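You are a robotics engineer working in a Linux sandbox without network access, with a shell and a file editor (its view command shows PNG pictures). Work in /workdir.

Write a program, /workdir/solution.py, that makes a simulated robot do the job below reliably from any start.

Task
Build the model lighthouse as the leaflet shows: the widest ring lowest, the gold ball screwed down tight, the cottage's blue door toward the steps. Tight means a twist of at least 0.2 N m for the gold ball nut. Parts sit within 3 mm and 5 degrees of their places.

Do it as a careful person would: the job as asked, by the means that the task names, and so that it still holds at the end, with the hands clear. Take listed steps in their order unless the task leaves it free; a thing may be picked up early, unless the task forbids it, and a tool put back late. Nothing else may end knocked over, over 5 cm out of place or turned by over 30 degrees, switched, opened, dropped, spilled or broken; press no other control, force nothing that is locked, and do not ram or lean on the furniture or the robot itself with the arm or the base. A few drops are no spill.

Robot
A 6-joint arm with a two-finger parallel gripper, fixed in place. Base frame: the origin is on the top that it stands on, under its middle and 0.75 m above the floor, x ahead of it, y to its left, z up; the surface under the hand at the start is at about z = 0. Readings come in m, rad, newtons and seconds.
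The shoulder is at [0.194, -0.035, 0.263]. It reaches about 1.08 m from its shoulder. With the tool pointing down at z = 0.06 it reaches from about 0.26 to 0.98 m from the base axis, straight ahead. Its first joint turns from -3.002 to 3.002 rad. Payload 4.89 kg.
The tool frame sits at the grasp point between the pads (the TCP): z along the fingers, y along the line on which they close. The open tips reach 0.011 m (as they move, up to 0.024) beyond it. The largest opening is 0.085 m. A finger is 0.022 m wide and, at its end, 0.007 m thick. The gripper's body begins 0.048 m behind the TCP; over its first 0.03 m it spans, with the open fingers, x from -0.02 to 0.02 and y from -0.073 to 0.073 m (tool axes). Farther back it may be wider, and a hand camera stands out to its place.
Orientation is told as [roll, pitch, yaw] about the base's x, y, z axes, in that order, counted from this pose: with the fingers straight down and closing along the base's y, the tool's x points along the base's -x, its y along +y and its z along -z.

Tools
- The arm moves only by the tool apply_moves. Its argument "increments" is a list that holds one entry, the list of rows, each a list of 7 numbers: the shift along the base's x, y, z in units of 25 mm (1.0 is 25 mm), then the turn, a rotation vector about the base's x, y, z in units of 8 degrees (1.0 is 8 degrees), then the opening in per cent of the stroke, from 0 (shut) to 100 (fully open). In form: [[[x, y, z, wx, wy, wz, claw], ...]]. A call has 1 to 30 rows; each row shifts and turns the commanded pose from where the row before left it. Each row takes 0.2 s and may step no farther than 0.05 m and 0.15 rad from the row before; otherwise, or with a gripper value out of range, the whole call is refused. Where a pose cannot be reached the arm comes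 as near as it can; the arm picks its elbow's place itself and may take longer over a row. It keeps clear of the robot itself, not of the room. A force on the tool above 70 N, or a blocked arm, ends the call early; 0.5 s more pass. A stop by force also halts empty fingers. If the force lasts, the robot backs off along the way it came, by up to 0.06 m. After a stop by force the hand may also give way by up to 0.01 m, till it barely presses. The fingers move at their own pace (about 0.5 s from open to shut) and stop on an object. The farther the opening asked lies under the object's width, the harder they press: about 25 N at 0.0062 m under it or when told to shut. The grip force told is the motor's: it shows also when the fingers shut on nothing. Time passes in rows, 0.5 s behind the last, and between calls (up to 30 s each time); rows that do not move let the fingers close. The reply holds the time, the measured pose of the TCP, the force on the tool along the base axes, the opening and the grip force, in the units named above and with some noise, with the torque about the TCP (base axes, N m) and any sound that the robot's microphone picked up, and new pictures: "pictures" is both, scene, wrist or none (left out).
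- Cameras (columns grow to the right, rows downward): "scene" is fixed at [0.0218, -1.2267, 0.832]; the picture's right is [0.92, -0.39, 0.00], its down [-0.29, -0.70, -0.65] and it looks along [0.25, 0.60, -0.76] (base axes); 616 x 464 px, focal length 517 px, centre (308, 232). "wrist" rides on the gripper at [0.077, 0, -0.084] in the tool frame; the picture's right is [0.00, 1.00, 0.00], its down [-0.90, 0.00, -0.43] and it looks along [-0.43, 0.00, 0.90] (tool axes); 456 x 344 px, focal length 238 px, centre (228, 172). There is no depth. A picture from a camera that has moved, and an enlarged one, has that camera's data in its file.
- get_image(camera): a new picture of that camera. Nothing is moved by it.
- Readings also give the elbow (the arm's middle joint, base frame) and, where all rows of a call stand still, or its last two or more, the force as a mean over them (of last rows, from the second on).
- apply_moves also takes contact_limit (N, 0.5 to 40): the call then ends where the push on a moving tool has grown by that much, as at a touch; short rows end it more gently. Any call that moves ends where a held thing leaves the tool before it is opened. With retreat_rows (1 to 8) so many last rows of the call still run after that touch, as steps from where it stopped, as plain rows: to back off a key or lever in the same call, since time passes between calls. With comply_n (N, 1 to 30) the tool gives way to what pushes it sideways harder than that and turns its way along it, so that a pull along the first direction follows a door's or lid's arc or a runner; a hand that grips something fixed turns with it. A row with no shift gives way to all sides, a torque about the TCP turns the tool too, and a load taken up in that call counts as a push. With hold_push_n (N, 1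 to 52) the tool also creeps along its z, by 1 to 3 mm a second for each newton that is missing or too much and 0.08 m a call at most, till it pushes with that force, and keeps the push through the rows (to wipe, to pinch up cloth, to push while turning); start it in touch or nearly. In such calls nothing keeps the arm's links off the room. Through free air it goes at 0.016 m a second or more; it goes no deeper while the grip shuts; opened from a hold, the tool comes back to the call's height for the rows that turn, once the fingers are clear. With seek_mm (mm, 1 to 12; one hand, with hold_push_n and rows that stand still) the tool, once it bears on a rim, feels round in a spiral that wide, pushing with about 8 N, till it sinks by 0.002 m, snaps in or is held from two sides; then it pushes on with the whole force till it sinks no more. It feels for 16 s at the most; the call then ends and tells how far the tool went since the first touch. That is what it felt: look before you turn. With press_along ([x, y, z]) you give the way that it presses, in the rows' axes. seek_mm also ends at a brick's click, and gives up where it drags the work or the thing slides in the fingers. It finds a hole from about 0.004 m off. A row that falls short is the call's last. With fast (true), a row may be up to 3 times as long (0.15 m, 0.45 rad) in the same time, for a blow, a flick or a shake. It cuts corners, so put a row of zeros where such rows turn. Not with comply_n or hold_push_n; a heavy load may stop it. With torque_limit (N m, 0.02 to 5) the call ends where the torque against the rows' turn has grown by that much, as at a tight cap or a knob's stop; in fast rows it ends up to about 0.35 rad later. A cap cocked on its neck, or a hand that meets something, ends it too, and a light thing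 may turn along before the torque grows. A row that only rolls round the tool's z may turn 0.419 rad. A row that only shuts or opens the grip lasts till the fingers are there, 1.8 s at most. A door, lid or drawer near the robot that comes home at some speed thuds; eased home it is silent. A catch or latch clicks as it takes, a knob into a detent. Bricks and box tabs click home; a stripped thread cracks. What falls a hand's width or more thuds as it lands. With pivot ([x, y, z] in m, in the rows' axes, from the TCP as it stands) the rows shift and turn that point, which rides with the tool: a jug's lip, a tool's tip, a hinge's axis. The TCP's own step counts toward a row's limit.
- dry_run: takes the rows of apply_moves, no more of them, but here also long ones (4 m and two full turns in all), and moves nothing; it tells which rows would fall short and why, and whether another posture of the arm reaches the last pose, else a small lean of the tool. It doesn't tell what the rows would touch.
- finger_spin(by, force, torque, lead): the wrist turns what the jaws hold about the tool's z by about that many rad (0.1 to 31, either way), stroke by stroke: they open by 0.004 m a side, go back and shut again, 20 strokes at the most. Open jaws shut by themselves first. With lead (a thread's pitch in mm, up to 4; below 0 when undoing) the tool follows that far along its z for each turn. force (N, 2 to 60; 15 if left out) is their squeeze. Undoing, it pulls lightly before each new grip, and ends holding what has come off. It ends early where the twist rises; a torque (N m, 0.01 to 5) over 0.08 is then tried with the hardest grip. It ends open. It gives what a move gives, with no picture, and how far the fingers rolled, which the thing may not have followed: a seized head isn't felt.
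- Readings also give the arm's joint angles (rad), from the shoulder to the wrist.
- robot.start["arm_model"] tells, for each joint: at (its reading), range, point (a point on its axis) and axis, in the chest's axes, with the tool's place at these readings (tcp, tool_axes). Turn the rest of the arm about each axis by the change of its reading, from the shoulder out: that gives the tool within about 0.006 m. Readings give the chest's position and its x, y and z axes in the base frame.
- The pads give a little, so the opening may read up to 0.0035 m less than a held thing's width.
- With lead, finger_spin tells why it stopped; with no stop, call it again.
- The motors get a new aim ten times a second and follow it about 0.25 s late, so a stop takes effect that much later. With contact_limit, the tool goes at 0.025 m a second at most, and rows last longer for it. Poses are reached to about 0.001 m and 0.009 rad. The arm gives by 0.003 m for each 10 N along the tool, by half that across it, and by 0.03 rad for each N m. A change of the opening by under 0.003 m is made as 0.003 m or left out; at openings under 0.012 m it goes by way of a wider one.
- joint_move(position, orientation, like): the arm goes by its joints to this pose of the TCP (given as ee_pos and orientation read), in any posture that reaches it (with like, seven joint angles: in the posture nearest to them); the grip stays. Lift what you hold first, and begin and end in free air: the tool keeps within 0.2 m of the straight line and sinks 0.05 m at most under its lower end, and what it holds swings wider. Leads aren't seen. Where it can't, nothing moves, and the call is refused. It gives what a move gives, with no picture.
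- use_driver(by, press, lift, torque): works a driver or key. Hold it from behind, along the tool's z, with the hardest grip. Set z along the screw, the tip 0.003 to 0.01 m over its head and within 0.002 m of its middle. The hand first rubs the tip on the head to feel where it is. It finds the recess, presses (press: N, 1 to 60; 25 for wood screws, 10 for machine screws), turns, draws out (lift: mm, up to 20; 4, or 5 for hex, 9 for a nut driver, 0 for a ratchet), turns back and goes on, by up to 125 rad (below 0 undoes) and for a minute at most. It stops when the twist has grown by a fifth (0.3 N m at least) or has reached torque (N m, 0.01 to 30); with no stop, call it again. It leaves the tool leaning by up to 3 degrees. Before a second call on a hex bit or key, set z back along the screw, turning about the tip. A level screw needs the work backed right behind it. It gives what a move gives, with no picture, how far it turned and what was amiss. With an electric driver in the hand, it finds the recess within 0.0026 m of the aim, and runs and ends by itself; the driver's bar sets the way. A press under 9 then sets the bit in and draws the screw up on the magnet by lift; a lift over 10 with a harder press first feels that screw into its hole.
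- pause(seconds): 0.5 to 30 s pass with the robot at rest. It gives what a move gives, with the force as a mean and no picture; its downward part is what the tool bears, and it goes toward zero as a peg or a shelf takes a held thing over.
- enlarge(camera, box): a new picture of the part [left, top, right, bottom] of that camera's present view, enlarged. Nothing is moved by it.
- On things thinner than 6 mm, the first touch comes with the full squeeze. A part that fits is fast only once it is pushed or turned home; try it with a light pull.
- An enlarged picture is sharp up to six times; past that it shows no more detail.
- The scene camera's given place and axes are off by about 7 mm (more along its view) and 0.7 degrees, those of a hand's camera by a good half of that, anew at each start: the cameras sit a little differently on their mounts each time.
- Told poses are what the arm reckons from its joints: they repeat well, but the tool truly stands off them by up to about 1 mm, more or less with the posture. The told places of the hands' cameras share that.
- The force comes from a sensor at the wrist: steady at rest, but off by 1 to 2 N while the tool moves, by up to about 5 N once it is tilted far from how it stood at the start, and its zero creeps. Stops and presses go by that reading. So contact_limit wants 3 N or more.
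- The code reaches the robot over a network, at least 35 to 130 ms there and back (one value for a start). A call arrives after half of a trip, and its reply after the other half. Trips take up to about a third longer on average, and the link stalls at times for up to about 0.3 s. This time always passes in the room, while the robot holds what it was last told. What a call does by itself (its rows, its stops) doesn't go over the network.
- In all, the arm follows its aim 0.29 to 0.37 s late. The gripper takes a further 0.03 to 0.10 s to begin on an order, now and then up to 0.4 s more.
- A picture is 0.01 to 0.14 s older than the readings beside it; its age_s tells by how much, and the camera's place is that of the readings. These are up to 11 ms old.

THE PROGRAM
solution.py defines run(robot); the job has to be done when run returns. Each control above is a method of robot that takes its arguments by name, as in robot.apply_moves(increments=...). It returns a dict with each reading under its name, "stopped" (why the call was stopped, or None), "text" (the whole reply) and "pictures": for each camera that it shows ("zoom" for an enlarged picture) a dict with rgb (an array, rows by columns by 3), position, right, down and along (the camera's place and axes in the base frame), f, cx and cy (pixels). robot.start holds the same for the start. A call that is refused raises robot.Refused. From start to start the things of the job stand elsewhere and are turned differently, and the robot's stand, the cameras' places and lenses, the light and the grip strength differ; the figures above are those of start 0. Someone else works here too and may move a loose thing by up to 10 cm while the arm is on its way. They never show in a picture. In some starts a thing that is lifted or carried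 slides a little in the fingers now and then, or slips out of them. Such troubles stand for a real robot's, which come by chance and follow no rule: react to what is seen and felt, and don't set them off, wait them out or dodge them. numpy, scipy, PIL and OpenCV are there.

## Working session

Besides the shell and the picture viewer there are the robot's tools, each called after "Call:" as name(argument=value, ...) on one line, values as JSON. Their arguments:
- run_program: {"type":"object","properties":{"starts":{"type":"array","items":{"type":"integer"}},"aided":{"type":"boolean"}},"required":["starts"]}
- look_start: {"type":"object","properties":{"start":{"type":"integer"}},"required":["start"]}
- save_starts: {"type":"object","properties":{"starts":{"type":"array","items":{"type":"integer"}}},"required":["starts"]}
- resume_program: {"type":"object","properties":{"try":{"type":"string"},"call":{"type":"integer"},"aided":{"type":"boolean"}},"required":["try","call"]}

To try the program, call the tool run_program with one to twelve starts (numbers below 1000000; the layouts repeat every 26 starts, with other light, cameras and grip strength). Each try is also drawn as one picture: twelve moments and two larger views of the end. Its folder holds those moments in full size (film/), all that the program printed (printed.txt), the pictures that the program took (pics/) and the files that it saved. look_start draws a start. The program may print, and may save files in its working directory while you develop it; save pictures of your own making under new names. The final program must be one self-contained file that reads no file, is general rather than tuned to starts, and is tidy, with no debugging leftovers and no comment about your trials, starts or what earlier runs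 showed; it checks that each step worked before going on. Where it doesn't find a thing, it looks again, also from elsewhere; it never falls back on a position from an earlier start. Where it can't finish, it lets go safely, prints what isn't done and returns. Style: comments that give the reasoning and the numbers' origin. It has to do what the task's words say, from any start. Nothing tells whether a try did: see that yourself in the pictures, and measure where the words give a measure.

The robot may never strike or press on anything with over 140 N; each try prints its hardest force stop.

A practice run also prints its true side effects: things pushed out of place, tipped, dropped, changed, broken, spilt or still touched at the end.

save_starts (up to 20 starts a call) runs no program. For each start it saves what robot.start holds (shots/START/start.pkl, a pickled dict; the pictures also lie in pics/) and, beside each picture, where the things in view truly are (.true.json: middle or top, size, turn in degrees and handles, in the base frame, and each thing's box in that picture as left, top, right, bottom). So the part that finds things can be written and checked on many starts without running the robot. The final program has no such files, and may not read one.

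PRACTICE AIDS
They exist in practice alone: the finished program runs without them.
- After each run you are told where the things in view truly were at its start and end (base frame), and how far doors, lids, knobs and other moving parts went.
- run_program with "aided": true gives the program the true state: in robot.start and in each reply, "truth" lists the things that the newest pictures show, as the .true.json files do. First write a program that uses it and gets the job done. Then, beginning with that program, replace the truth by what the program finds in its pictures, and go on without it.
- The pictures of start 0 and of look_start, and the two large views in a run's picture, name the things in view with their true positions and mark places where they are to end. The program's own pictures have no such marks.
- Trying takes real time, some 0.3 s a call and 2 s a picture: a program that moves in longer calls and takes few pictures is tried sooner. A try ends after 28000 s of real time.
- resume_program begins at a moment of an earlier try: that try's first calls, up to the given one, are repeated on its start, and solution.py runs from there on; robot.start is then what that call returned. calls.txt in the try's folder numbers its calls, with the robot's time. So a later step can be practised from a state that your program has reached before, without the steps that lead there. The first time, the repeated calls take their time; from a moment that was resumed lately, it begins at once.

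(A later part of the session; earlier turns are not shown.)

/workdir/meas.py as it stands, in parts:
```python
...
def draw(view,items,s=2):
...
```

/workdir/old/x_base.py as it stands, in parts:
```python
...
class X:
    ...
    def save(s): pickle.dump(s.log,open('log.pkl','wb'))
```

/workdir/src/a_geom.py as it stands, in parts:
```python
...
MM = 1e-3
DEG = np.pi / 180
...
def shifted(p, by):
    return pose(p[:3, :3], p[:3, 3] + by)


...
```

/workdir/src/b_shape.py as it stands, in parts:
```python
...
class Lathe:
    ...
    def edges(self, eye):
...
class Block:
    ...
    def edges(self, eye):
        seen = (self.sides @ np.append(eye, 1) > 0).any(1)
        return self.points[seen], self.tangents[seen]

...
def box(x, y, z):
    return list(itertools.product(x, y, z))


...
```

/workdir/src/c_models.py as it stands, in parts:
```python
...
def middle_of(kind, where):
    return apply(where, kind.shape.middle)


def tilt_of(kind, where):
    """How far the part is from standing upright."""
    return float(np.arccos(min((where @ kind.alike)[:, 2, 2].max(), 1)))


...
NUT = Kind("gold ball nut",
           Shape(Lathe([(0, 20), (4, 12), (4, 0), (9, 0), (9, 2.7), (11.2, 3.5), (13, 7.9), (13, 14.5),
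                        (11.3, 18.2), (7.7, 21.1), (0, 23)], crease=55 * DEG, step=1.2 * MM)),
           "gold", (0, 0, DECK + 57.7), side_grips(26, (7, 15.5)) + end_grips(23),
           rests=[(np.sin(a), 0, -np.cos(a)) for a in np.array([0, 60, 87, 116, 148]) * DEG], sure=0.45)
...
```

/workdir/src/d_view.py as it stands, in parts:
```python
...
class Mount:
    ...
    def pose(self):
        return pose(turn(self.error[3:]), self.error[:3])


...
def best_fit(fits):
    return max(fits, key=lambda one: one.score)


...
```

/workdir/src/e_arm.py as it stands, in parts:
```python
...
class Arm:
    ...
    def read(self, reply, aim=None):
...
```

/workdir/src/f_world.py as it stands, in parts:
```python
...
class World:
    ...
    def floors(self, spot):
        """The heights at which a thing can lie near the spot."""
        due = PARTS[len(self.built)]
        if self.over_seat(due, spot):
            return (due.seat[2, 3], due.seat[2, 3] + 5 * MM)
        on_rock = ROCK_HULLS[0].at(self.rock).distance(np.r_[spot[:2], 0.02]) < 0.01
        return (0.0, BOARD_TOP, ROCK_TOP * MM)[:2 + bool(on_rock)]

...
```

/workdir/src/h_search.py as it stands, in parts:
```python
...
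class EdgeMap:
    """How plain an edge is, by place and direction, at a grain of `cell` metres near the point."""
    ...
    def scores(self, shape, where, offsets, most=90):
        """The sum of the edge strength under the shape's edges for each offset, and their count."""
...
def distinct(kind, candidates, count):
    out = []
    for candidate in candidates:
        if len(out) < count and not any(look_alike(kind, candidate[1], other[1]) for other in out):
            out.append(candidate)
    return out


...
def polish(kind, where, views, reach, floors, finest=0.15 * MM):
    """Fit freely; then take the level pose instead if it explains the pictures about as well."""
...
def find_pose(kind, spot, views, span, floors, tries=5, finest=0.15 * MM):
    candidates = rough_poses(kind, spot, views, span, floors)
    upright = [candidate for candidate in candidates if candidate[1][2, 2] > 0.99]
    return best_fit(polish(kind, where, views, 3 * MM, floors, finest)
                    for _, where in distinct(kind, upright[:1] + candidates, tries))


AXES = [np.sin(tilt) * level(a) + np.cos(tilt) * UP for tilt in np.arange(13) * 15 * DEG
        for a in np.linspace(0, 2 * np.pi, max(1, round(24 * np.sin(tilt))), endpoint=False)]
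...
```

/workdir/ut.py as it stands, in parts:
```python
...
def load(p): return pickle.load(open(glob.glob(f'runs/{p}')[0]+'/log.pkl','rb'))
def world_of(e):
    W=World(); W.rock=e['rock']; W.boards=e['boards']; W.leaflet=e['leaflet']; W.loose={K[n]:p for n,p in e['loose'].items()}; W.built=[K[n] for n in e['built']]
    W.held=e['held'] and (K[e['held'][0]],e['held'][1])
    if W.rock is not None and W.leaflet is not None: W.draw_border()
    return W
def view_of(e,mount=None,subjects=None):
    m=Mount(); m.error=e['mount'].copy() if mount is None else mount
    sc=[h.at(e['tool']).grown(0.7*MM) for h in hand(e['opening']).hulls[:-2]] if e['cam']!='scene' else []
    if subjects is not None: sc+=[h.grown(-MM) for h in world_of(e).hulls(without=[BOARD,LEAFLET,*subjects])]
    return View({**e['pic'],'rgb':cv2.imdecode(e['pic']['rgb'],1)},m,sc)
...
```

```bash
cd /workdir && cat > w9.py <<'E'
import glob,re,collections,numpy as np
D=collections.defaultdict(list)
for f in sorted(glob.glob('runs/0[12]*_start*/notes.txt')):
    if int(f[5:8])<16: continue
    cur=None
    for l in open(f):
        if l.startswith('=='): cur=l[3:].split(' call')[0]
        if l.startswith('  shut'):
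            w=l.split(); D[(cur,w[2])].append(round(float(w[1])-float(w[2]),1))
for k,v in D.items(): print(k,len(v),sorted(v)[:6],sorted(v)[-3:])
E
python3 w9.py; cat src/h_tell.py
```

```text
('cottage', '52.0') 23 [-0.2, -0.1, -0.1, -0.1, 0.0, 0.0] [0.1, 0.1, 0.2]
('cottage roof', '44.0') 9 [-0.1, -0.1, -0.1, 0.0, 0.0, 0.1] [0.1, 0.1, 0.1]
('widest white ring', '59.1') 22 [-3.1, -3.0, -2.8, -2.8, -2.8, -2.7] [-1.9, -1.9, -1.3]
('wide red ring', '54.5') 24 [-2.8, -2.6, -2.5, -2.5, -2.5, -2.4] [-1.7, -1.6, -1.6]
('middle white ring', '49.9') 23 [-3.2, -2.7, -2.6, -2.4, -2.4, -2.4] [-1.5, -1.4, -1.4]
('narrow red ring', '45.3') 22 [-2.5, -2.5, -2.5, -2.5, -2.5, -2.5] [-1.4, -1.4, -1.3]
('narrowest white ring', '40.7') 22 [-2.7, -2.7, -2.7, -2.6, -2.4, -2.3] [-1.8, -1.8, -1.8]
('gallery', '57.0') 23 [-1.6, -1.2, -1.0, -0.9, -0.9, -0.9] [0.2, 0.7, 0.9]
('lens', '20.4') 30 [-2.0, -2.0, -2.0, -2.0, -1.9, -1.9] [-0.4, -0.3, -0.3]
('lantern glass', '37.8') 21 [-1.1, -0.8, -0.7, -0.7, -0.7, -0.6] [0.3, 0.3, 0.3]
('round roof', '48.0') 19 [-1.6, -1.6, -1.5, -1.5, -1.5, -1.3] [-0.1, -0.1, 0.0]
('gold ball nut', '26.0') 38 [-3.3, -1.5, -1.2, -0.9, -0.8, -0.8] [0.0, 0.0, 0.1]
('cottage roof', '58.0') 13 [-0.1, 0.0, 0.0, 0.0, 0.0, 0.0] [0.1, 0.1, 2.4]
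('cottage', '38.0') 2 [-0.1, 0.1] [-0.1, 0.1]
('cottage roof', '8.0') 2 [-0.1, 0.0] [-0.1, 0.0]


# ----------------------------------------------------------------------------
# Noticing the small parts, and telling which is which
# ----------------------------------------------------------------------------

# The ranges of green over red, blue over red, and red against the wood round it. They are taken
# with the rock as neutral grey, and leave room for glare and shade.
COLOURS = {"white": ((0.83, 1.2), (0.68, 1.4), (0.55, 9)), "red": ((0, 0.52), (0, 0.5), (0.35, 9)),
           "brick": ((0.45, 0.67), (0, 0.48), (0.4, 9)), "dark": ((0.8, 1.4), (0.6, 1.9), (0, 0.5)),
           "yellow": ((0.72, 0.9), (0, 0.3), (0.4, 9)), "gold": ((0.58, 0.745), (0, 0.3), (0.35, 9)),
           "glass": ((0.78, 1.1), (0.5, 1.1), (0.4, 1.1)), "wood": ((0.6, 0.88), (0, 0.68), (0.55, 9))}


def grey_of(rock, views):
    """The colour of the rock's top, relative to its red: the camera's colour cast."""
    points = apply(rock, np.array(box(np.linspace(10, 60, 6), np.linspace(-45, 25, 8), (ROCK_TOP,))) * MM)
    colour = np.median(np.vstack([view.colours(view.project(points)) for view in views]), axis=0)
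    return colour / colour[0]


def has_colour(name, colours, view, grey):
    r, g, b = np.moveaxis(colours / grey, -1, 0) + 1
    measures = (g / r, b / r, r / np.median(view.rgb[::4, ::4, 0]))
    return np.all([(low <= value) & (value <= high) for value, (low, high) in zip(measures, COLOURS[name])], axis=0)


def around(spot, radii):
    return np.array([spot + r * level(a) for r in radii for a in np.arange(0, 2 * np.pi, 0.004 / r)])


def busy_map(view, grid, cell, grey):
    """For each point of a level grid: the plain edges there as a tensor (xx, xy, yy), and whether
    it is white or red, which is all that shows in the middle of a large ring."""
    pixels = view.project(grid)
    top = view.tones(pixels, max(0.6 * cell * view.scale(grid.mean((0, 1))), 0.5))
    gx, gy = cv2.Sobel(top, -1, 1, 0, scale=1 / 8), cv2.Sobel(top, -1, 0, 1, scale=1 / 8)
    tensor = np.stack([(gx * gx).sum(2), (gx * gy).sum(2), (gy * gy).sum(2)], -1)
    power = tensor[..., 0] + tensor[..., 2] + 1e-6
    tensor *= (np.clip((np.sqrt(power) - 5) / 6, 0, 1) / power)[..., None]
    plain = [has_colour(name, view.colours(pixels), view, grey) for name in ("white", "red")]
    return np.dstack([tensor, plain[0] | plain[1]]) * view.shows(pixels)[..., None]


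def unexplained_spots(view, world, grey):
    """Yields places where edges run in more than one direction and no known thing accounts for them.

    The world is asked anew each time, so a part that has been told is not reported twice."""
    cell, count, eye = 1.5 * MM, 480, view.eye[:3, 3]
    steps = (np.arange(count) - count // 2) * cell
    grid = (view.on_level(view.centre * [1, 0.65], BOARD_TOP + MM)
            + np.stack(np.broadcast_arrays(steps[:, None], steps, 0), -1))
    busy = busy_map(view, grid, cell, grey)
    coarse = grid[1::3, 1::3].reshape(-1, 3)

    def fine(mask):
        return np.kron(mask.reshape(count // 3, -1), np.ones((3, 3), bool))

    def hidden(points, hulls):
        return np.any([hull.grown(5 * MM).cuts(points, eye) for hull in hulls], axis=0)

    # Passed over: what is far off or seen at a slant, the boards' rims, and the rock but for its flat top.
    rock = [hull.at(world.rock) for hull in ROCK_HULLS]
    on_rock = hidden(coarse, rock[:1])
    busy[..., 3] *= ~fine(on_rock)
    ignored = on_rock & (rock[0].distance(view.on_level(view.project(coarse), ROCK_TOP * MM) - 0.02 * UP) > -0.019)
    ignored |= hidden(coarse, rock[1:]) | (world.beyond_border(coarse) > 0.13) | (unit(eye - coarse)[:, 2] < 0.6)
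    for where in world.boards:
        ignored |= np.abs(beyond_board(where, coarse)) < 5 * MM
    while True:
        free = ~fine(ignored | hidden(coarse, world.hulls(without=[BOARD, ROCK])))
        xx, xy, yy, plain = np.moveaxis(cv2.GaussianBlur(busy * free[..., None], (0, 0), 0.013 / cell), -1, 0)
        # Parts come to 0.12 or more; shadows, glare and wood figure seldom to 0.08.
        notable = free * ((xx + yy) / 2 - np.hypot((xx - yy) / 2, xy) + 0.15 * plain)
        if notable.max() < 0.085:
            return
        peak = grid.reshape(-1, 3)[notable.argmax()]
        ignored |= np.linalg.norm(coarse - peak, axis=1) < 0.022
        spot, ring = view.on_level(view.project(peak), 0.02), around(peak, [0.045])
        ring = ring[~hidden(ring, world.hulls(without=[BOARD])) & view.shows(view.project(ring))]
        on_table = len(ring) < 20 or has_colour("wood", view.colours(view.project(ring)), view, grey).mean() > 0.35
        if on_table and view.shows(view.project(around(spot, [0.033]))).mean() > 0.85:
            yield spot


def covered(view, spots):
    """At which of these spots the search for unexplained ones would have noticed a part."""
    rim = np.array([0.042 * level(a) for a in np.arange(8) * np.pi / 4])
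    return (view.shows(view.project(spots[:, None] + rim)).all(1) & ~view.blocked(spots)
            & (unit(view.eye[:3, 3] - spots)[:, 2] > 0.68))


def colour_of(kind, where, view):
    points = kind.shape.skin[::3]
    points = apply(where, points[~kind.shape.hides(points, apply(inverse(where), view.eye[:3, 3]))])
    return np.median(view.colours(view.project(points)), axis=0)


def identify(kinds, spot, view, floors, grey):
    """Yields each (kind, fit) whose shape and colour can explain an enlarged picture of the spot."""
    near = view.colours(view.project(around(spot, np.arange(4, 30, 4) * MM)))
    for kind in kinds:
        if has_colour(kind.colour, near, view, grey).mean() > 0.04:
            one = find_pose(kind, spot, [view], 21 * MM, floors, tries=8 if kind in (LENS, GLASS) else 3, finest=0.3 * MM)
            if one.seen > 0.5 and has_colour(kind.colour, colour_of(kind, one.pose, view), view, grey):
                yield kind, one
```

```bash
cd /workdir && grep -h -A1 "^inspect gold" runs/0{17,18,19,20}_*/notes.txt | grep -v "^--" | paste - - | awk '{print $5, "tilt",$10, "truth", $NF}' | sort -k3,3n -k1,1n | column -c 160; cat src/h_search.py
```

```text
# ----------------------------------------------------------------------------
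# Finding a part's pose from its rough place
# ----------------------------------------------------------------------------

class EdgeMap:
    """How plain an edge is, by place and direction, at a grain of `cell` metres near the point."""

    DIRECTIONS = 8

    def __init__(self, view, point, cell):
        self.view = view
        shrink = min(1.0, 1 / (cell * view.scale(point)))
        size = np.maximum(np.round(view.size * shrink).astype(int), 8)
        self.shrink = size / view.size
        small = cv2.GaussianBlur(cv2.resize(view.tone, tuple(size), interpolation=cv2.INTER_AREA), (0, 0), 0.6)
        gx, gy = cv2.Sobel(small, -1, 1, 0, scale=1 / 8), cv2.Sobel(small, -1, 0, 1, scale=1 / 8)
        xx, xy, yy = (gx * gx).sum(2), (gx * gy).sum(2), (gy * gy).sum(2)
        planes = []
        for a in np.arange(self.DIRECTIONS) * np.pi / self.DIRECTIONS:
            c, s = np.cos(a), np.sin(a)
            across = np.sqrt(np.abs(c * c * xx + 2 * c * s * xy + s * s * yy))
            along = np.sqrt(np.abs(s * s * xx - 2 * c * s * xy + c * c * yy))
            strength = np.clip((across - 1.7 * along - 1.5) / 8, 0, 1).astype(np.float32)
            planes.append(np.pad(cv2.GaussianBlur(strength, (0, 0), 0.8), 1))
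        self.planes = np.array(planes)

    def scores(self, shape, where, offsets, most=90):
        """The sum of the edge strength under the shape's edges for each offset, and their count."""
        view = self.view
        local, tangent = shape.edges(apply(inverse(where), view.eye[:3, 3]), most)
        points = apply(where, local)
        seen = view.frames(view.project(points)) & ~view.blocked(points)
        points, tangent = points[seen], tangent[seen] @ where[:3, :3].T
        pixels, middle = view.project(points), apply(where, shape.middle)
        along = view.project(points + MM * tangent) - pixels
        plane = np.round(np.arctan2(along[:, 0], -along[:, 1]) / np.pi * self.DIRECTIONS).astype(int)
        moved = pixels[:, None] + (view.project(middle + offsets) - view.project(middle))
        cells = np.clip((moved + 0.5) * self.shrink + 1, 0, np.array(self.planes.shape[:0:-1]) - 1).astype(int)
        return self.planes[plane[:, None] % self.DIRECTIONS, cells[..., 1], cells[..., 0]].sum(0), len(points)


def slide(shape, where, maps, span, step, lifts):
    """The best (score, pose) among level shifts of up to `span`, at each of these heights."""
    steps = np.arange(-round(span / step), round(span / step) + 1) * step
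    offsets = np.array(box(steps, steps, lifts))
    sums, counts = zip(*[edges.scores(shape, where, offsets) for edges in maps])
    scores = sum(sums) / max(sum(counts), 30)
    return scores.max(), shifted(where, offsets[scores.argmax()])


TIPS = [turn(tilt * level(a)) for tilt, count in ((11 * DEG, 6), (21 * DEG, 10), (30 * DEG, 14))
        for a in np.arange(count) * 2 * np.pi / count]


def rough_poses(kind, spot, views, span, floors):
    """Likely (score, pose) of the part near the spot, the best first.

    It lies on one of its sides, on one of the floors; over a board's edge it tips by up to 30 degrees."""
    maps = [EdgeMap(view, spot, 1.5 * MM) for view in views]
    level_ones = []
    for rest in kind.rests:
        spins = 1 if kind.round and abs(rest[2]) > 0.99 else 24 if kind.round else 36
        for a in np.arange(spins) * 2 * np.pi / spins:
            where = kind.resting(turn(a * UP) @ swing(rest, -UP), spot)
            level_ones.append(slide(kind.shape, where, maps, span, 1.5 * MM, floors))
    level_ones.sort(key=lambda found: -found[0])
    out = list(level_ones)
    # Tipped, a part matches its level picture poorly, so the upright pose is always tried.
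    upright = [found for found in level_ones if found[1][2, 2] > 0.99]
    for _, where in distinct(kind, level_ones[:1] + upright, 2):
        for tip in TIPS:
            tipped = kind.resting(tip @ where[:3, :3], apply(where, kind.shape.middle), min(floors))
            out.append(slide(kind.shape, tipped, maps, 9 * MM, 1.5 * MM, (0, 3 * MM)))
    return sorted(out, key=lambda found: -found[0])


def look_alike(kind, a, b):
    """Whether two poses of a part are near enough for a fit to go from one to the other."""
    middle = kind.shape.middle
    axes = (2,) if kind.round else (0, 2)
    # Turned end for end, the cottage, its roof, the lens and the glass have the same edges.
    same = [(a[:3, k] @ b[:3, k]) for k in axes]
    same = [abs(c) if k == 0 or kind in (LENS, GLASS, COTTAGE) else c for c, k in zip(same, axes)]
    return np.linalg.norm(apply(a, middle) - apply(b, middle)) < 3 * MM and min(same) > np.cos(9 * DEG)


def distinct(kind, candidates, count):
    out = []
    for candidate in candidates:
        if len(out) < count and not any(look_alike(kind, candidate[1], other[1]) for other in out):
            out.append(candidate)
    return out


def levelled(kind, where, floors):
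    """The nearest pose in which the part lies flat on one of its sides, or None if it is tipped."""
    down = -where[2, :3]
    if kind.round:
        rests = kind.rests @ turn(heading(down) * UP).T
    else:
        rests = np.vstack([kind.rests @ alike[:3, :3].T for alike in kind.alike])
    rest = rests[np.argmax(rests @ down)]
    if angle(rest, down) > (20 if kind is NUT and rest[2] < -0.99 else 6) * DEG:
        return None
    rot = swing(where[:3, :3] @ rest, -UP) @ where[:3, :3]
    middle = apply(where, kind.shape.middle)
    return min((kind.resting(rot, middle, floor) for floor in floors),
               key=lambda flat: abs(apply(flat, kind.shape.middle)[2] - middle[2]))


def polish(kind, where, views, reach, floors, finest=0.15 * MM):
    """Fit freely; then take the level pose instead if it explains the pictures about as well."""
    found = fit(kind.shape, where, views, reach, finest=finest)
    flat = levelled(kind, found.pose, floors)
    if flat is not None:
        flat = fit(kind.shape, flat, views, max(1.5 * MM, 3 * finest), FLAT, finest)
        flat.score += 0.04
        found = best_fit([found, flat])
    lowest = apply(found.pose, kind.shape.outer)[:, 2].min()
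    if not min(floors) - 3 * MM < lowest < max(floors) + 4 * MM:
        found.score *= 0.6
    return found


def find_pose(kind, spot, views, span, floors, tries=5, finest=0.15 * MM):
    candidates = rough_poses(kind, spot, views, span, floors)
    upright = [candidate for candidate in candidates if candidate[1][2, 2] > 0.99]
    return best_fit(polish(kind, where, views, 3 * MM, floors, finest)
                    for _, where in distinct(kind, upright[:1] + candidates, tries))


AXES = [np.sin(tilt) * level(a) + np.cos(tilt) * UP for tilt in np.arange(13) * 15 * DEG
        for a in np.linspace(0, 2 * np.pi, max(1, round(24 * np.sin(tilt))), endpoint=False)]


def find_collar(where, views, floors):
    """The nut's attitude shows only by its small collar, so every axis is tried at a fine grain.

    Its round outline fits any attitude fairly well. So the length of edge that a pose explains
    is counted, not its share, less the 0.3 of it that a pose explains by chance."""
    middle, cell = middle_of(NUT, where), 0.7 * MM
    maps = [EdgeMap(view, middle, cell) for view in views]
    offsets = cell * np.array(box(range(-6, 7), range(-6, 7), (0,)))
    candidates = []
    for rot in (swing(UP, axis) for axis in AXES):
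        start = pose(rot, middle - rot @ NUT.shape.middle)
        # At this grain the views do not agree on the place, so each is matched by itself.
        matches = [edges.scores(NUT.shape, start, offsets, most=None) for edges in maps]
        candidates.append((sum(sums.max() - 0.3 * count for sums, count in matches),
                           shifted(start, np.mean([offsets[sums.argmax()] for sums, _ in matches], axis=0))))
    chosen = distinct(NUT, candidates[:1] + sorted(candidates, key=lambda found: -found[0]), 8)
    return max((polish(NUT, start, views, 3 * MM, floors) for _, start in chosen),
               key=lambda one: one.count * (one.score - 0.3))


def squared_up(kind, where):
    """A round part's pose with its y axis level, so that one of its grips closes level."""
    if not kind.round:
        return where
    z = where[:3, 2]
    y = unit(np.cross(UP, z if abs(z[2]) < 0.9995 else where[:3, 3] - SHOULDER))
    y = unit(y - (y @ z) * z)
    return pose(np.c_[np.cross(y, z), y, z], where[:3, 3])bash: column: command not found
grep: runs/017_*/notes.txt: No such file or directory
```

```bash
cd /workdir && grep -h -A1 "^inspect gold" runs/0{18,19,20}_*/notes.txt | grep -v "^--" | paste - - | awk '{print $5"/"$10"/"$NF}' | sort -t/ -k3,3n -k1,1n | tr '\n' ' '; cat > w8.py <<'E'
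exec(open('bl.py').read())
L=load('020_start76')
es=[e for e in L['log'] if e['kind']=='gold ball nut' and e['zoom'] and 525<e['n']<552]
ims=[]
for e in es:
    print(e['n'],e['stack'][:3]); v=view_of(e); ims.append(cv2.resize(v.rgb.clip(0,255).astype(np.uint8),(300,226)))
while len(ims)%4: ims.append(0*ims[0])
Image.fromarray(np.vstack([np.hstack(ims[i:i+4]) for i in range(0,len(ims),4)])).save('v/n76.png')
E
OMP_NUM_THREADS=1 timeout 200 python3 w8.py
```

```text
0.68/0.0/0 0.7/0.0/0 0.71/0.0/0 0.72/0.0/0 0.73/0.0/0 0.74/0.0/0 0.74/0.0/0 0.75/0.0/0 0.76/0.0/0 0.76/0.0/0 0.76/0.0/0 0.76/2.98/0 0.77/0.0/0 0.78/0.0/0 0.78/0.0/0 0.78/0.0/0 0.79/0.0/0 0.8/0.0/0 0.81/0.0/0 0.82/0.0/0 0.83/0.0/0 0.83/0.0/0 0.83/0.0/0 0.85/0.0/0 0.85/0.0/0 0.87/0.0/0 0.54/0.0/85 0.64/60.0/85 0.67/84.28/85 0.67/87.0/85 0.69/82.47/85 0.69/83.56/85 0.71/87.0/85 0.51/88.66/90 0.62/87.0/90 0.59/116.0/116 0.66/116.0/116 0.74/116.0/116 530 ['zoom', 'glance', 'inspect']
531 ['zoom', 'glance', 'inspect']
532 ['zoom', 'inspect', 'insp']
534 ['zoom', 'look', 'inspect']
536 ['zoom', 'look', 'inspect']
539 ['zoom', 'take', 'fetch']
543 ['zoom', 'see', '__init__']
545 ['zoom', 'see', 'slid']
547 ['zoom', 'look', 'sight']
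549 ['zoom', 'look', 'sight']
551 ['zoom', 'see', 'slid']
```

View /workdir/v/n76.png

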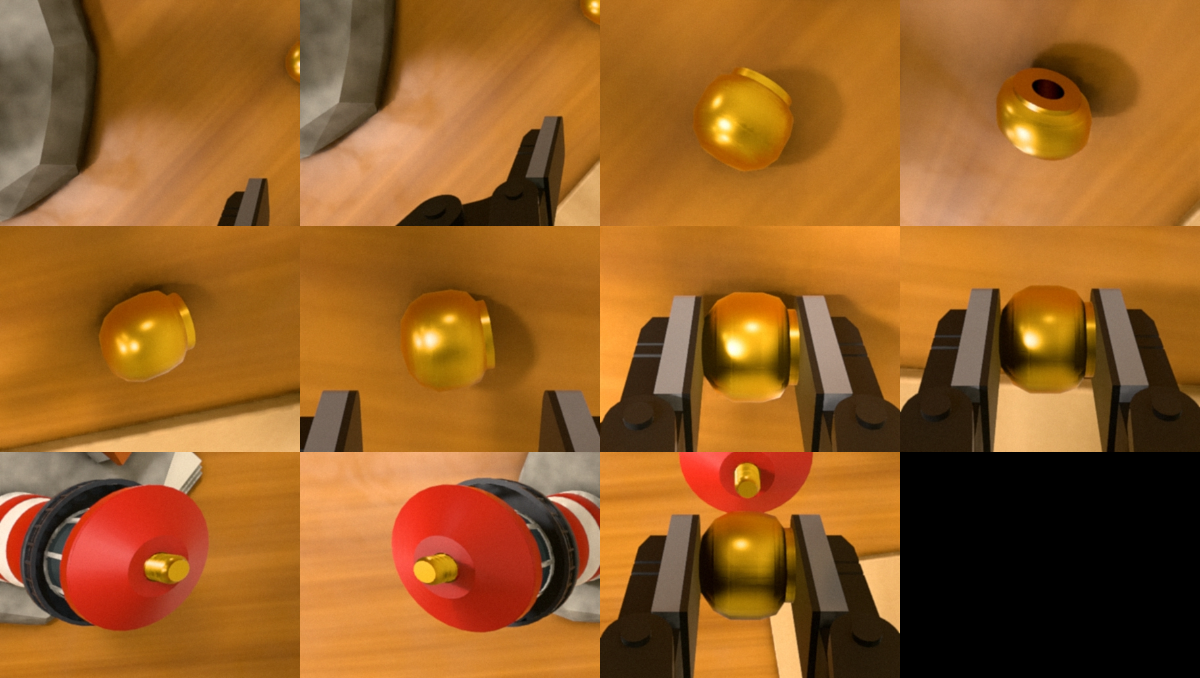

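```bash
cd /workdir && cat > w8.py <<'E'
exec(open('bl.py').read())
L=load('020_start76')
es=[e for e in L['log'] if e['n'] in(532,534,536)]
views=[view_of(e,subjects=[NUT]) for e in es]
W=world_of(es[0]); spot=middle_of(NUT,W.loose[NUT]); print(spot, tilt_of(NUT,W.loose[NUT])/DEG)
fl=W.floors(spot)
a=find_pose(NUT,spot,views,15*MM,fl,5); b=polish(NUT,W.loose[NUT],views,3*MM,fl)
def show(o): print('  ',round(o.score,2),o.count,round(o.count*(o.score-.3),1),middle_of(NUT,o.pose)*1e3,o.pose[:3,2],round(tilt_of(NUT,o.pose)/DEG))
show(a);show(b)
where=best_fit([a,b]).pose
middle, cell = middle_of(NUT, where), 0.7 * MM
maps = [EdgeMap(view, middle, cell) for view in views]
offsets = cell * np.array(box(range(-6, 7), range(-6, 7), (0,)))
candidates = []
for rot in (swing(UP, axis) for axis in AXES):
    start = pose(rot, middle - rot @ NUT.shape.middle)
    matches = [edges.scores(NUT.shape, start, offsets, most=None) for edges in maps]
    candidates.append((sum(sums.max() - 0.3 * count for sums, count in matches),
                       shifted(start, np.mean([offsets[sums.argmax()] for sums, _ in matches], axis=0))))
chosen = distinct(NUT, candidates[:1] + sorted(candidates, key=lambda found: -found[0]), 12)
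ims=[]
for s,start in chosen:
    print(round(s,1),start[:3,2],end=''); o=polish(NUT,start,views,3*MM,fl); show(o)
    ims.append(np.hstack([cv2.resize(draw(v,NUT.shape,o.pose),(300,226)) for v in views]))
Image.fromarray(np.vstack(ims[:4])).save('v/n76.png')
E
OMP_NUM_THREADS=1 timeout 200 python3 w8.py; cat src/d_view.py
```

```text
[ 0.765 -0.283  0.013] 87.00000000000001
   0.54 285 69.3 [ 764.158 -284.412   13.198] [-0. -0.  1.] 0
   0.63 407 132.6 [ 762.704 -285.078   14.093] [-0.489 -0.866  0.105] 84
118.1 [0. 0. 1.]   0.53 289 67.1 [ 764.167 -284.355   13.035] [ 0. -0.  1.] 0
114.4 [ 0.129 -0.224  0.966]   0.53 289 67.5 [ 764.144 -284.399   13.15 ] [ 0. -0.  1.] 0
114.1 [-0.25   0.433  0.866]   0.5 288 57.5 [ 763.457 -284.575   13.102] [-0.177  0.4    0.899] 26
113.6 [-0.426  0.564  0.707]   0.46 304 48.7 [ 763.905 -283.365   13.78 ] [-0.418  0.594  0.687] 47
113.4 [0.    0.5   0.866]   0.5 288 56.6 [ 763.478 -284.496   13.278] [-0.176  0.408  0.896] 26
113.1 [-0.194  0.68   0.707]   0.45 296 45.5 [ 764.066 -284.002   12.67 ] [-0.135  0.464  0.876] 29
112.3 [-0.129  0.224  0.966]   0.53 289 66.5 [ 764.183 -284.342   13.06 ] [-0. -0.  1.] 0
111.0 [0.259 0.    0.966]   0.53 289 67.5 [ 764.16  -284.365   13.068] [ 0. -0.  1.] 0
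109.7 [-0.557 -0.789  0.259]   0.63 411 134.5 [ 762.684 -285.131   14.044] [-0.483 -0.868  0.117] 83
109.3 [-0.193  0.844  0.5  ]   0.46 327 53.2 [ 764.023 -283.333   13.614] [-0.168  0.85   0.5  ] 60
108.9 [0.129 0.224 0.966]   0.53 289 65.8 [ 764.209 -284.316   13.023] [-0. -0.  1.] 0
108.4 [-0.433  0.25   0.866]   0.49 285 53.8 [ 763.596 -284.325   13.46 ] [-0.199  0.422  0.885] 28


# ----------------------------------------------------------------------------
# Pictures, and fitting a shape's edges to them
# ----------------------------------------------------------------------------

class Mount:
    """How a camera truly sits: a shift and a turn (its own axes) from where it is told to be."""

    def __init__(self):
        self.error = np.zeros(6)

    def pose(self):
        return pose(turn(self.error[3:]), self.error[:3])


class View:
    """A picture with its camera. `screens` are the hulls of things that may block the view."""

    def __init__(self, picture, mount, screens=()):
        self.picture, self.mount, self.screens = picture, mount, list(screens)
        self.rgb = np.asarray(picture["rgb"], np.float32)
        # Edges are sought on a square-root scale, on which dark ones count as much as bright ones.
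        self.tone = 20 * np.sqrt(self.rgb + 8)
        self.f = picture["f"]
        self.centre = np.array([picture["cx"], picture["cy"]]) - 0.5    # pixel k spans k to k + 1
        self.size = np.array(self.rgb.shape[1::-1])
        left, _, right = np.linalg.svd(np.c_[picture["right"], picture["down"], picture["along"]])
        self.told = pose(left @ right, picture["position"])
        self._blurred, self._open = {}, None

    @property
    def eye(self):
        return self.told @ self.mount.pose()

    def project(self, points):
        local = apply(inverse(self.eye), points)
        return self.centre + self.f * local[..., :2] / np.maximum(local[..., 2:], 1e-3)

    def frames(self, pixels, margin=0):
        return ((pixels >= margin) & (pixels <= self.size - 1 - margin)).all(-1)

    def ray(self, pixels):
        flat = (np.asarray(pixels, float) - self.centre) / self.f
        return np.concatenate([flat, np.ones_like(flat[..., :1])], -1) @ self.eye[:3, :3].T

    def on_level(self, pixels, height):
        """Where the rays through these pixels meet a level plane."""
        ray, eye = self.ray(pixels), self.eye[:3, 3]
        return eye + ray * ((height - eye[2]) / np.minimum(ray[..., 2:], -1e-3))

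    def scale(self, point):
        """Pixels to the metre at that point."""
        return self.f / max(apply(inverse(self.eye), point)[2], 0.02)

    def tones(self, pixels, sigma):
        sigma = round(2 * sigma) / 2
        if sigma not in self._blurred:
            self._blurred[sigma] = cv2.GaussianBlur(self.tone, (0, 0), sigma)
        flat = np.asarray(pixels, np.float32).reshape(-1, pixels.shape[-2], 2)
        out = cv2.remap(self._blurred[sigma], flat, None, cv2.INTER_LINEAR, borderMode=cv2.BORDER_REPLICATE)
        return out.reshape(pixels.shape[:-1] + (3,))

    def colours(self, pixels):
        return (self.tones(pixels, 1.0) / 20) ** 2 - 8

    def shows(self, pixels):
        """Which of these pixels are in the picture and not taken up by the hand."""
        if self._open is None:
            every = np.stack(np.meshgrid(*[np.arange(0, n, 4) for n in self.size]), -1)
            near = self.eye[:3, 3] + 0.15 * unit(self.ray(every))
            self._open = ~self.blocked(near.reshape(-1, 3)).reshape(every.shape[:2])
            self._open = cv2.erode(self._open.astype(np.uint8), np.ones((5, 5), np.uint8)) > 0
        cells = np.clip(pixels / 4 + 0.5, 0, np.array(self._open.shape[::-1]) - 1).astype(int)
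        return self.frames(pixels) & self._open[cells[..., 1], cells[..., 0]]

    def blocked(self, points):
        out = np.zeros(len(points), bool)
        for hull in self.screens:
            out |= hull.cuts(points, self.eye[:3, 3])
        return out


def direction_of(view, point):
    return unit(view.eye[:3, 3] - point)


class Trace:
    """A shape's edge points in one view, each with the picture's edges that lie near it."""

    CHOICES = 3

    def __init__(self, view, shape, where, reach):
        self.view = view
        local, tangent = shape.edges(apply(inverse(where), view.eye[:3, 3]))
        self.expected = len(local)
        points = apply(where, local)
        pixels = view.project(points)
        along = view.project(points + 0.1 * MM * tangent @ where[:3, :3].T) - pixels
        self.scale = view.f / np.maximum(apply(inverse(view.eye), points)[:, 2], 0.02)
        # An edge seen end-on has no direction in the picture.
        keep = view.frames(pixels, 3) & (np.linalg.norm(along, axis=1) > 0.02 * MM * self.scale)
        keep[keep] = ~view.blocked(points[keep])
        self.local, self.pixels, self.scale = local[keep], pixels[keep], self.scale[keep]
        along = unit(along[keep])
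        self.normal = np.c_[-along[:, 1], along[:, 0]]
        self.offset = self.strength = np.zeros((0, self.CHOICES))
        if len(self.local):
            self._search(along, reach * np.median(self.scale) + 2.5)

    def _search(self, along, reach_px):
        stride = max(1.0, reach_px / 24)
        count = int(reach_px / stride) + 2
        steps = np.arange(-count, count + 1) * stride
        line = self.pixels[:, None] + steps[:, None] * self.normal[:, None]
        rows = [self.view.tones(line + k * stride * along[:, None], stride) for k in (-1.5, 0, 1.5)]
        mean = sum(rows) / 3
        across = np.linalg.norm(mean[:, 2:] - mean[:, :-2], axis=2) / 2
        # A true edge changes across its line, not along it: this drops edges that merely cross.
        lengthwise = np.linalg.norm(rows[2] - rows[0], axis=2)[:, 1:-1] / 3
        before, here, after = across[:, :-2], across[:, 1:-1], across[:, 2:]
        peak = (here >= before) & (here > after) & self.view.frames(line[:, 2:-2], 1)
        strength = np.where(peak, np.maximum(here - 2 * lengthwise[:, 1:-1], 0), 0)
        offset = steps[2:-2] + stride * 0.5 * (before - after) / np.minimum(before - 2 * here + after, -1e-6)
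        best = np.argsort(-strength, axis=1)[:, :self.CHOICES]
        self.offset = np.take_along_axis(offset, best, 1)
        # Grain and wood figure stay under about 2 grey levels a pixel; from 8 on an edge is plain.
        self.strength = np.clip((np.take_along_axis(strength, best, 1) - 1.5) / 6, 0, 1)

    def misfit(self, where, slack):
        """Each point's distance (m) from its likeliest edge, and how far that match is trusted."""
        moved = ((self.view.project(apply(where, self.local)) - self.pixels) * self.normal).sum(1)
        off = (moved[:, None] - self.offset) / self.scale[:, None]
        trust = self.strength * np.exp(-0.5 * off ** 2 / (slack ** 2 + (0.6 / self.scale[:, None]) ** 2))
        best = trust.argmax(1)[:, None]
        return np.take_along_axis(off, best, 1)[:, 0], np.take_along_axis(trust, best, 1)[:, 0]

    def slopes(self, where):
        """How the misfits change with the thing's pose and with the camera's mount."""
        points, eye = apply(where, self.local), self.view.eye
        seen = apply(inverse(eye), points)
        push = np.c_[self.normal, -(self.normal * seen[:, :2]).sum(1) / seen[:, 2]]
        world = push @ eye[:3, :3].T
        return np.c_[world, np.cross(points - where[:3, 3], world)], -np.c_[push, np.cross(seen, push)]


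class Fit:
    """A pose with its evidence. The pictures hold `count` of the shape's edge points, which is
    the share `seen` of them all; the share `score` of these lie on an edge."""

    def __init__(self, where, shifts, trust, expected):
        self.pose, self.shifts, self.count = where, shifts, len(trust)
        self.score, self.seen = float(trust.sum() / max(len(trust), 12)), len(trust) / max(expected, 1)

    @property
    def latest(self):
        """The pose as the arm reckons it in the posture of the last view."""
        return shifted(self.pose, self.shifts[-1])


def best_fit(fits):
    return max(fits, key=lambda one: one.score)


FREE = np.array([0.02, 0.02, 0.02, 0.5, 0.5, 0.5])      # how far a pose may stray from its guess
FLAT = np.array([0.02, 0.02, 1e-3, 1e-4, 1e-4, 0.5])    # ... when the thing is known to lie level
ON_TABLE = FLAT * [1, 1, 0.01, 1, 1, 1]                 # ... and its height is to serve as the datum


def fit(shape, guess, views, reach, spread=FREE, finest=0.15 * MM, mount=None):
    """Pull the shape's edges onto the pictures' edges, from up to `reach` away.

    The arm's told pose is off by up to a millimetre, differently for each view, so every
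    view may shift by about that much. With `mount`, the camera's seat is
    solved for too (the task gives about 4 mm and 0.4 degrees for it)."""
    where, shifts = guess.copy(), np.zeros((len(views), 3))
    slack, last = reach / 2, 0
    while last < 2:
        last += slack <= finest
        # While the match is loose the views must agree, or each would settle on whatever edge is nearest.
        play = 0.6 * MM if len(views) > 1 and slack < 0.7 * MM else 1e-6
        sigma = np.r_[spread, np.array([4, 4, 6]) * MM, [0.4 * DEG] * 3, [play] * shifts.size]
        traces = [Trace(view, shape, shifted(where, shift), 2.5 * slack) for view, shift in zip(views, shifts)]
        for _ in range(3):
            state = np.r_[step_between(guess, where), mount.error if mount else np.zeros(6), shifts.ravel()]
            normal, pull = np.diag(sigma ** -2.0), state / sigma ** 2
            if shape.round:     # its turn about its own axis cannot be seen, so it is held
                normal[3:6, 3:6] += 1e10 * np.outer(where[:3, 2], where[:3, 2])
            for k, trace in enumerate(traces):
                if len(trace.local) < 8:
                    continue
                off, trust = trace.misfit(shifted(where, shifts[k]), slack)
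                by_pose, by_mount = trace.slopes(shifted(where, shifts[k]))
                rows = np.zeros((len(off), len(sigma)))
                rows[:, :6], rows[:, 12 + 3 * k:15 + 3 * k] = by_pose, by_pose[:, :3]
                if mount:
                    rows[:, 6:12] = by_mount
                # Neighbouring points err together: a view counts as 60 measurements at the most.
                weight = trust * min(1, 60 / len(off)) / ((slack / 2) ** 2 + (0.3 / trace.scale) ** 2)
                normal += rows.T @ (rows * weight[:, None])
                pull += rows.T @ (off * weight)
            step = -np.linalg.solve(normal, pull)
            where, shifts = nudged(where, step[:6]), shifts + step[12:].reshape(-1, 3)
            if mount:
                mount.error = mount.error + step[6:12]
        slack = max(slack * 0.6, finest)
    trust = np.concatenate([t.misfit(shifted(where, s), 1.5 * finest)[1] for t, s in zip(traces, shifts)])
    return Fit(where, shifts, trust, sum(trace.expected for trace in traces))
```

View /workdir/v/n76.png

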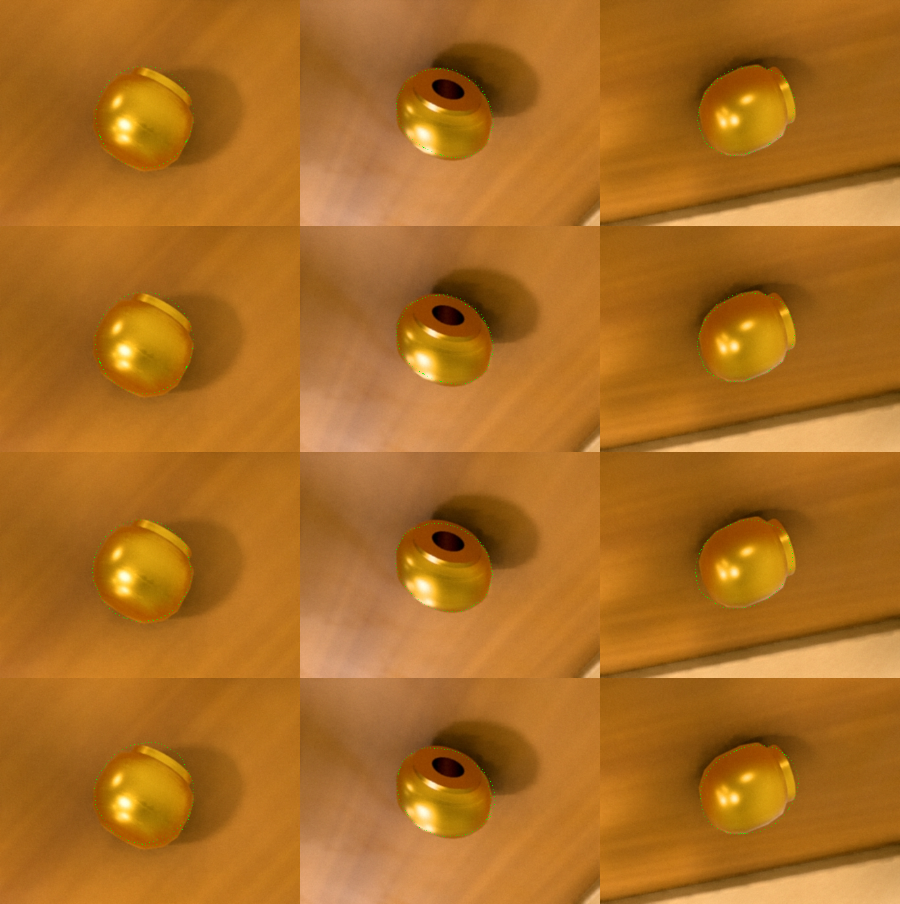

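```bash
cd /workdir && rm -rf src_bak1 && cp -r src src_bak3 && cat sub.py mk.sh && cat src/a_geom.py && grep -n "world.built\|self.built\|\.built" src/*.py
```

```text
def sub(f,a,b):
    s=open('/workdir/src/'+f).read(); assert s.count(a)==1,(f,a,s.count(a)); open('/workdir/src/'+f,'w').write(s.replace(a,b))
#!/bin/bash
cd /workdir; cat src/[a-w]_*.py $(for f in "$@"; do echo src/$f.py; done) > solution.py; python3 -c "import solution" && wc -l solution.py
import contextlib
import functools
import itertools

import cv2
import numpy as np
from scipy.spatial import ConvexHull
from scipy.spatial.transform import Rotation

MM = 1e-3
DEG = np.pi / 180
EX, EY, UP = np.eye(3)


# ----------------------------------------------------------------------------
# Poses (4 x 4 matrices)
# ----------------------------------------------------------------------------

def unit(v):
    v = np.asarray(v, float)
    return v / np.maximum(np.linalg.norm(v, axis=-1, keepdims=True), 1e-12)


def turn(rotvec):
    return Rotation.from_rotvec(rotvec).as_matrix()


def rotvec_of(rot):
    return Rotation.from_matrix(rot).as_rotvec()


def pose(rot=None, at=(0, 0, 0)):
    out = np.eye(4)
    if rot is not None:
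        out[:3, :3] = rot
    out[:3, 3] = at
    return out


def inverse(p):
    return pose(p[:3, :3].T, -p[:3, :3].T @ p[:3, 3])


def apply(p, points):
    return np.asarray(points, float) @ p[:3, :3].T + p[:3, 3]


def shifted(p, by):
    return pose(p[:3, :3], p[:3, 3] + by)


def nudged(p, step):
    """The pose shifted by step[:3] and turned by step[3:] about its own origin."""
    return pose(turn(step[3:]) @ p[:3, :3], p[:3, 3] + step[:3])


def turned_about(p, pivot, rotvec):
    rot = turn(rotvec)
    return pose(rot, pivot - rot @ pivot) @ p


def step_between(a, b):
    return np.r_[b[:3, 3] - a[:3, 3], rotvec_of(b[:3, :3] @ a[:3, :3].T)]


def swing(a, b):
    """The smallest rotation that takes direction a to direction b."""
    axis = np.cross(a, b)
    if np.linalg.norm(axis) < 1e-9:
        axis = np.cross(a, EX if abs(a[0]) < 0.9 else EY)
    return turn(unit(axis) * angle(a, b))


def angle(a, b):
    return float(np.arccos(np.clip(unit(a) @ unit(b), -1, 1)))


def heading(v):
    return float(np.arctan2(v[1], v[0]))


def level(azimuth):
    return np.array([np.cos(azimuth), np.sin(azimuth), 0.0])


def wrap(a):
    return (a + np.pi) % (2 * np.pi) - np.pi


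def gap(a, b):
    """Distance and angle between two poses."""
    return np.linalg.norm(step_between(a, b).reshape(2, 3), axis=1)


def line_points(a, b, step):
    """Points along a line, evenly spread, none at its ends."""
    a, b = np.asarray(a, float), np.asarray(b, float)
    n = max(1, int(round(np.linalg.norm(b - a) / step)))
    return a + (np.arange(n)[:, None] + 0.5) / n * (b - a)
src/f_world.py:18:        self.built = []             # kinds that sit on the rock
src/f_world.py:33:        due = PARTS[len(self.built)]
src/f_world.py:68:        out += [kind.shape.hull.at(self.seat(kind)) for kind in self.built if kind not in without]
src/j_scout.py:47:                views.append(self.eyes.whole([ROCK, *self.world.built]))
src/j_scout.py:80:            kinds = [kind for kind in PARTS[len(world.built):] if not any(
src/k_job.py:316:            self.world.built.append(kind)
src/k_job.py:327:        print(f"Stopped: {mishap}. Not fitted:", ", ".join(map(str, PARTS[len(job.world.built):])) or "none")
src/y_dev.py:13:            if o and np.linalg.norm(np.subtract(o['centre'],t['centre']))>0.003 and not(k and JOB and (k in JOB[0].world.built or (JOB[0].world.held and JOB[0].world.held[0] is k))):
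src/y_dev.py:27:                    rock=W.rock,loose={k.name:v.copy() for k,v in W.loose.items()},built=[k.name for k in W.built],held=W.held and (W.held[0].name,W.held[1].copy()),boards=list(W.boards),leaflet=W.leaflet,kind=CUR[0]))
```

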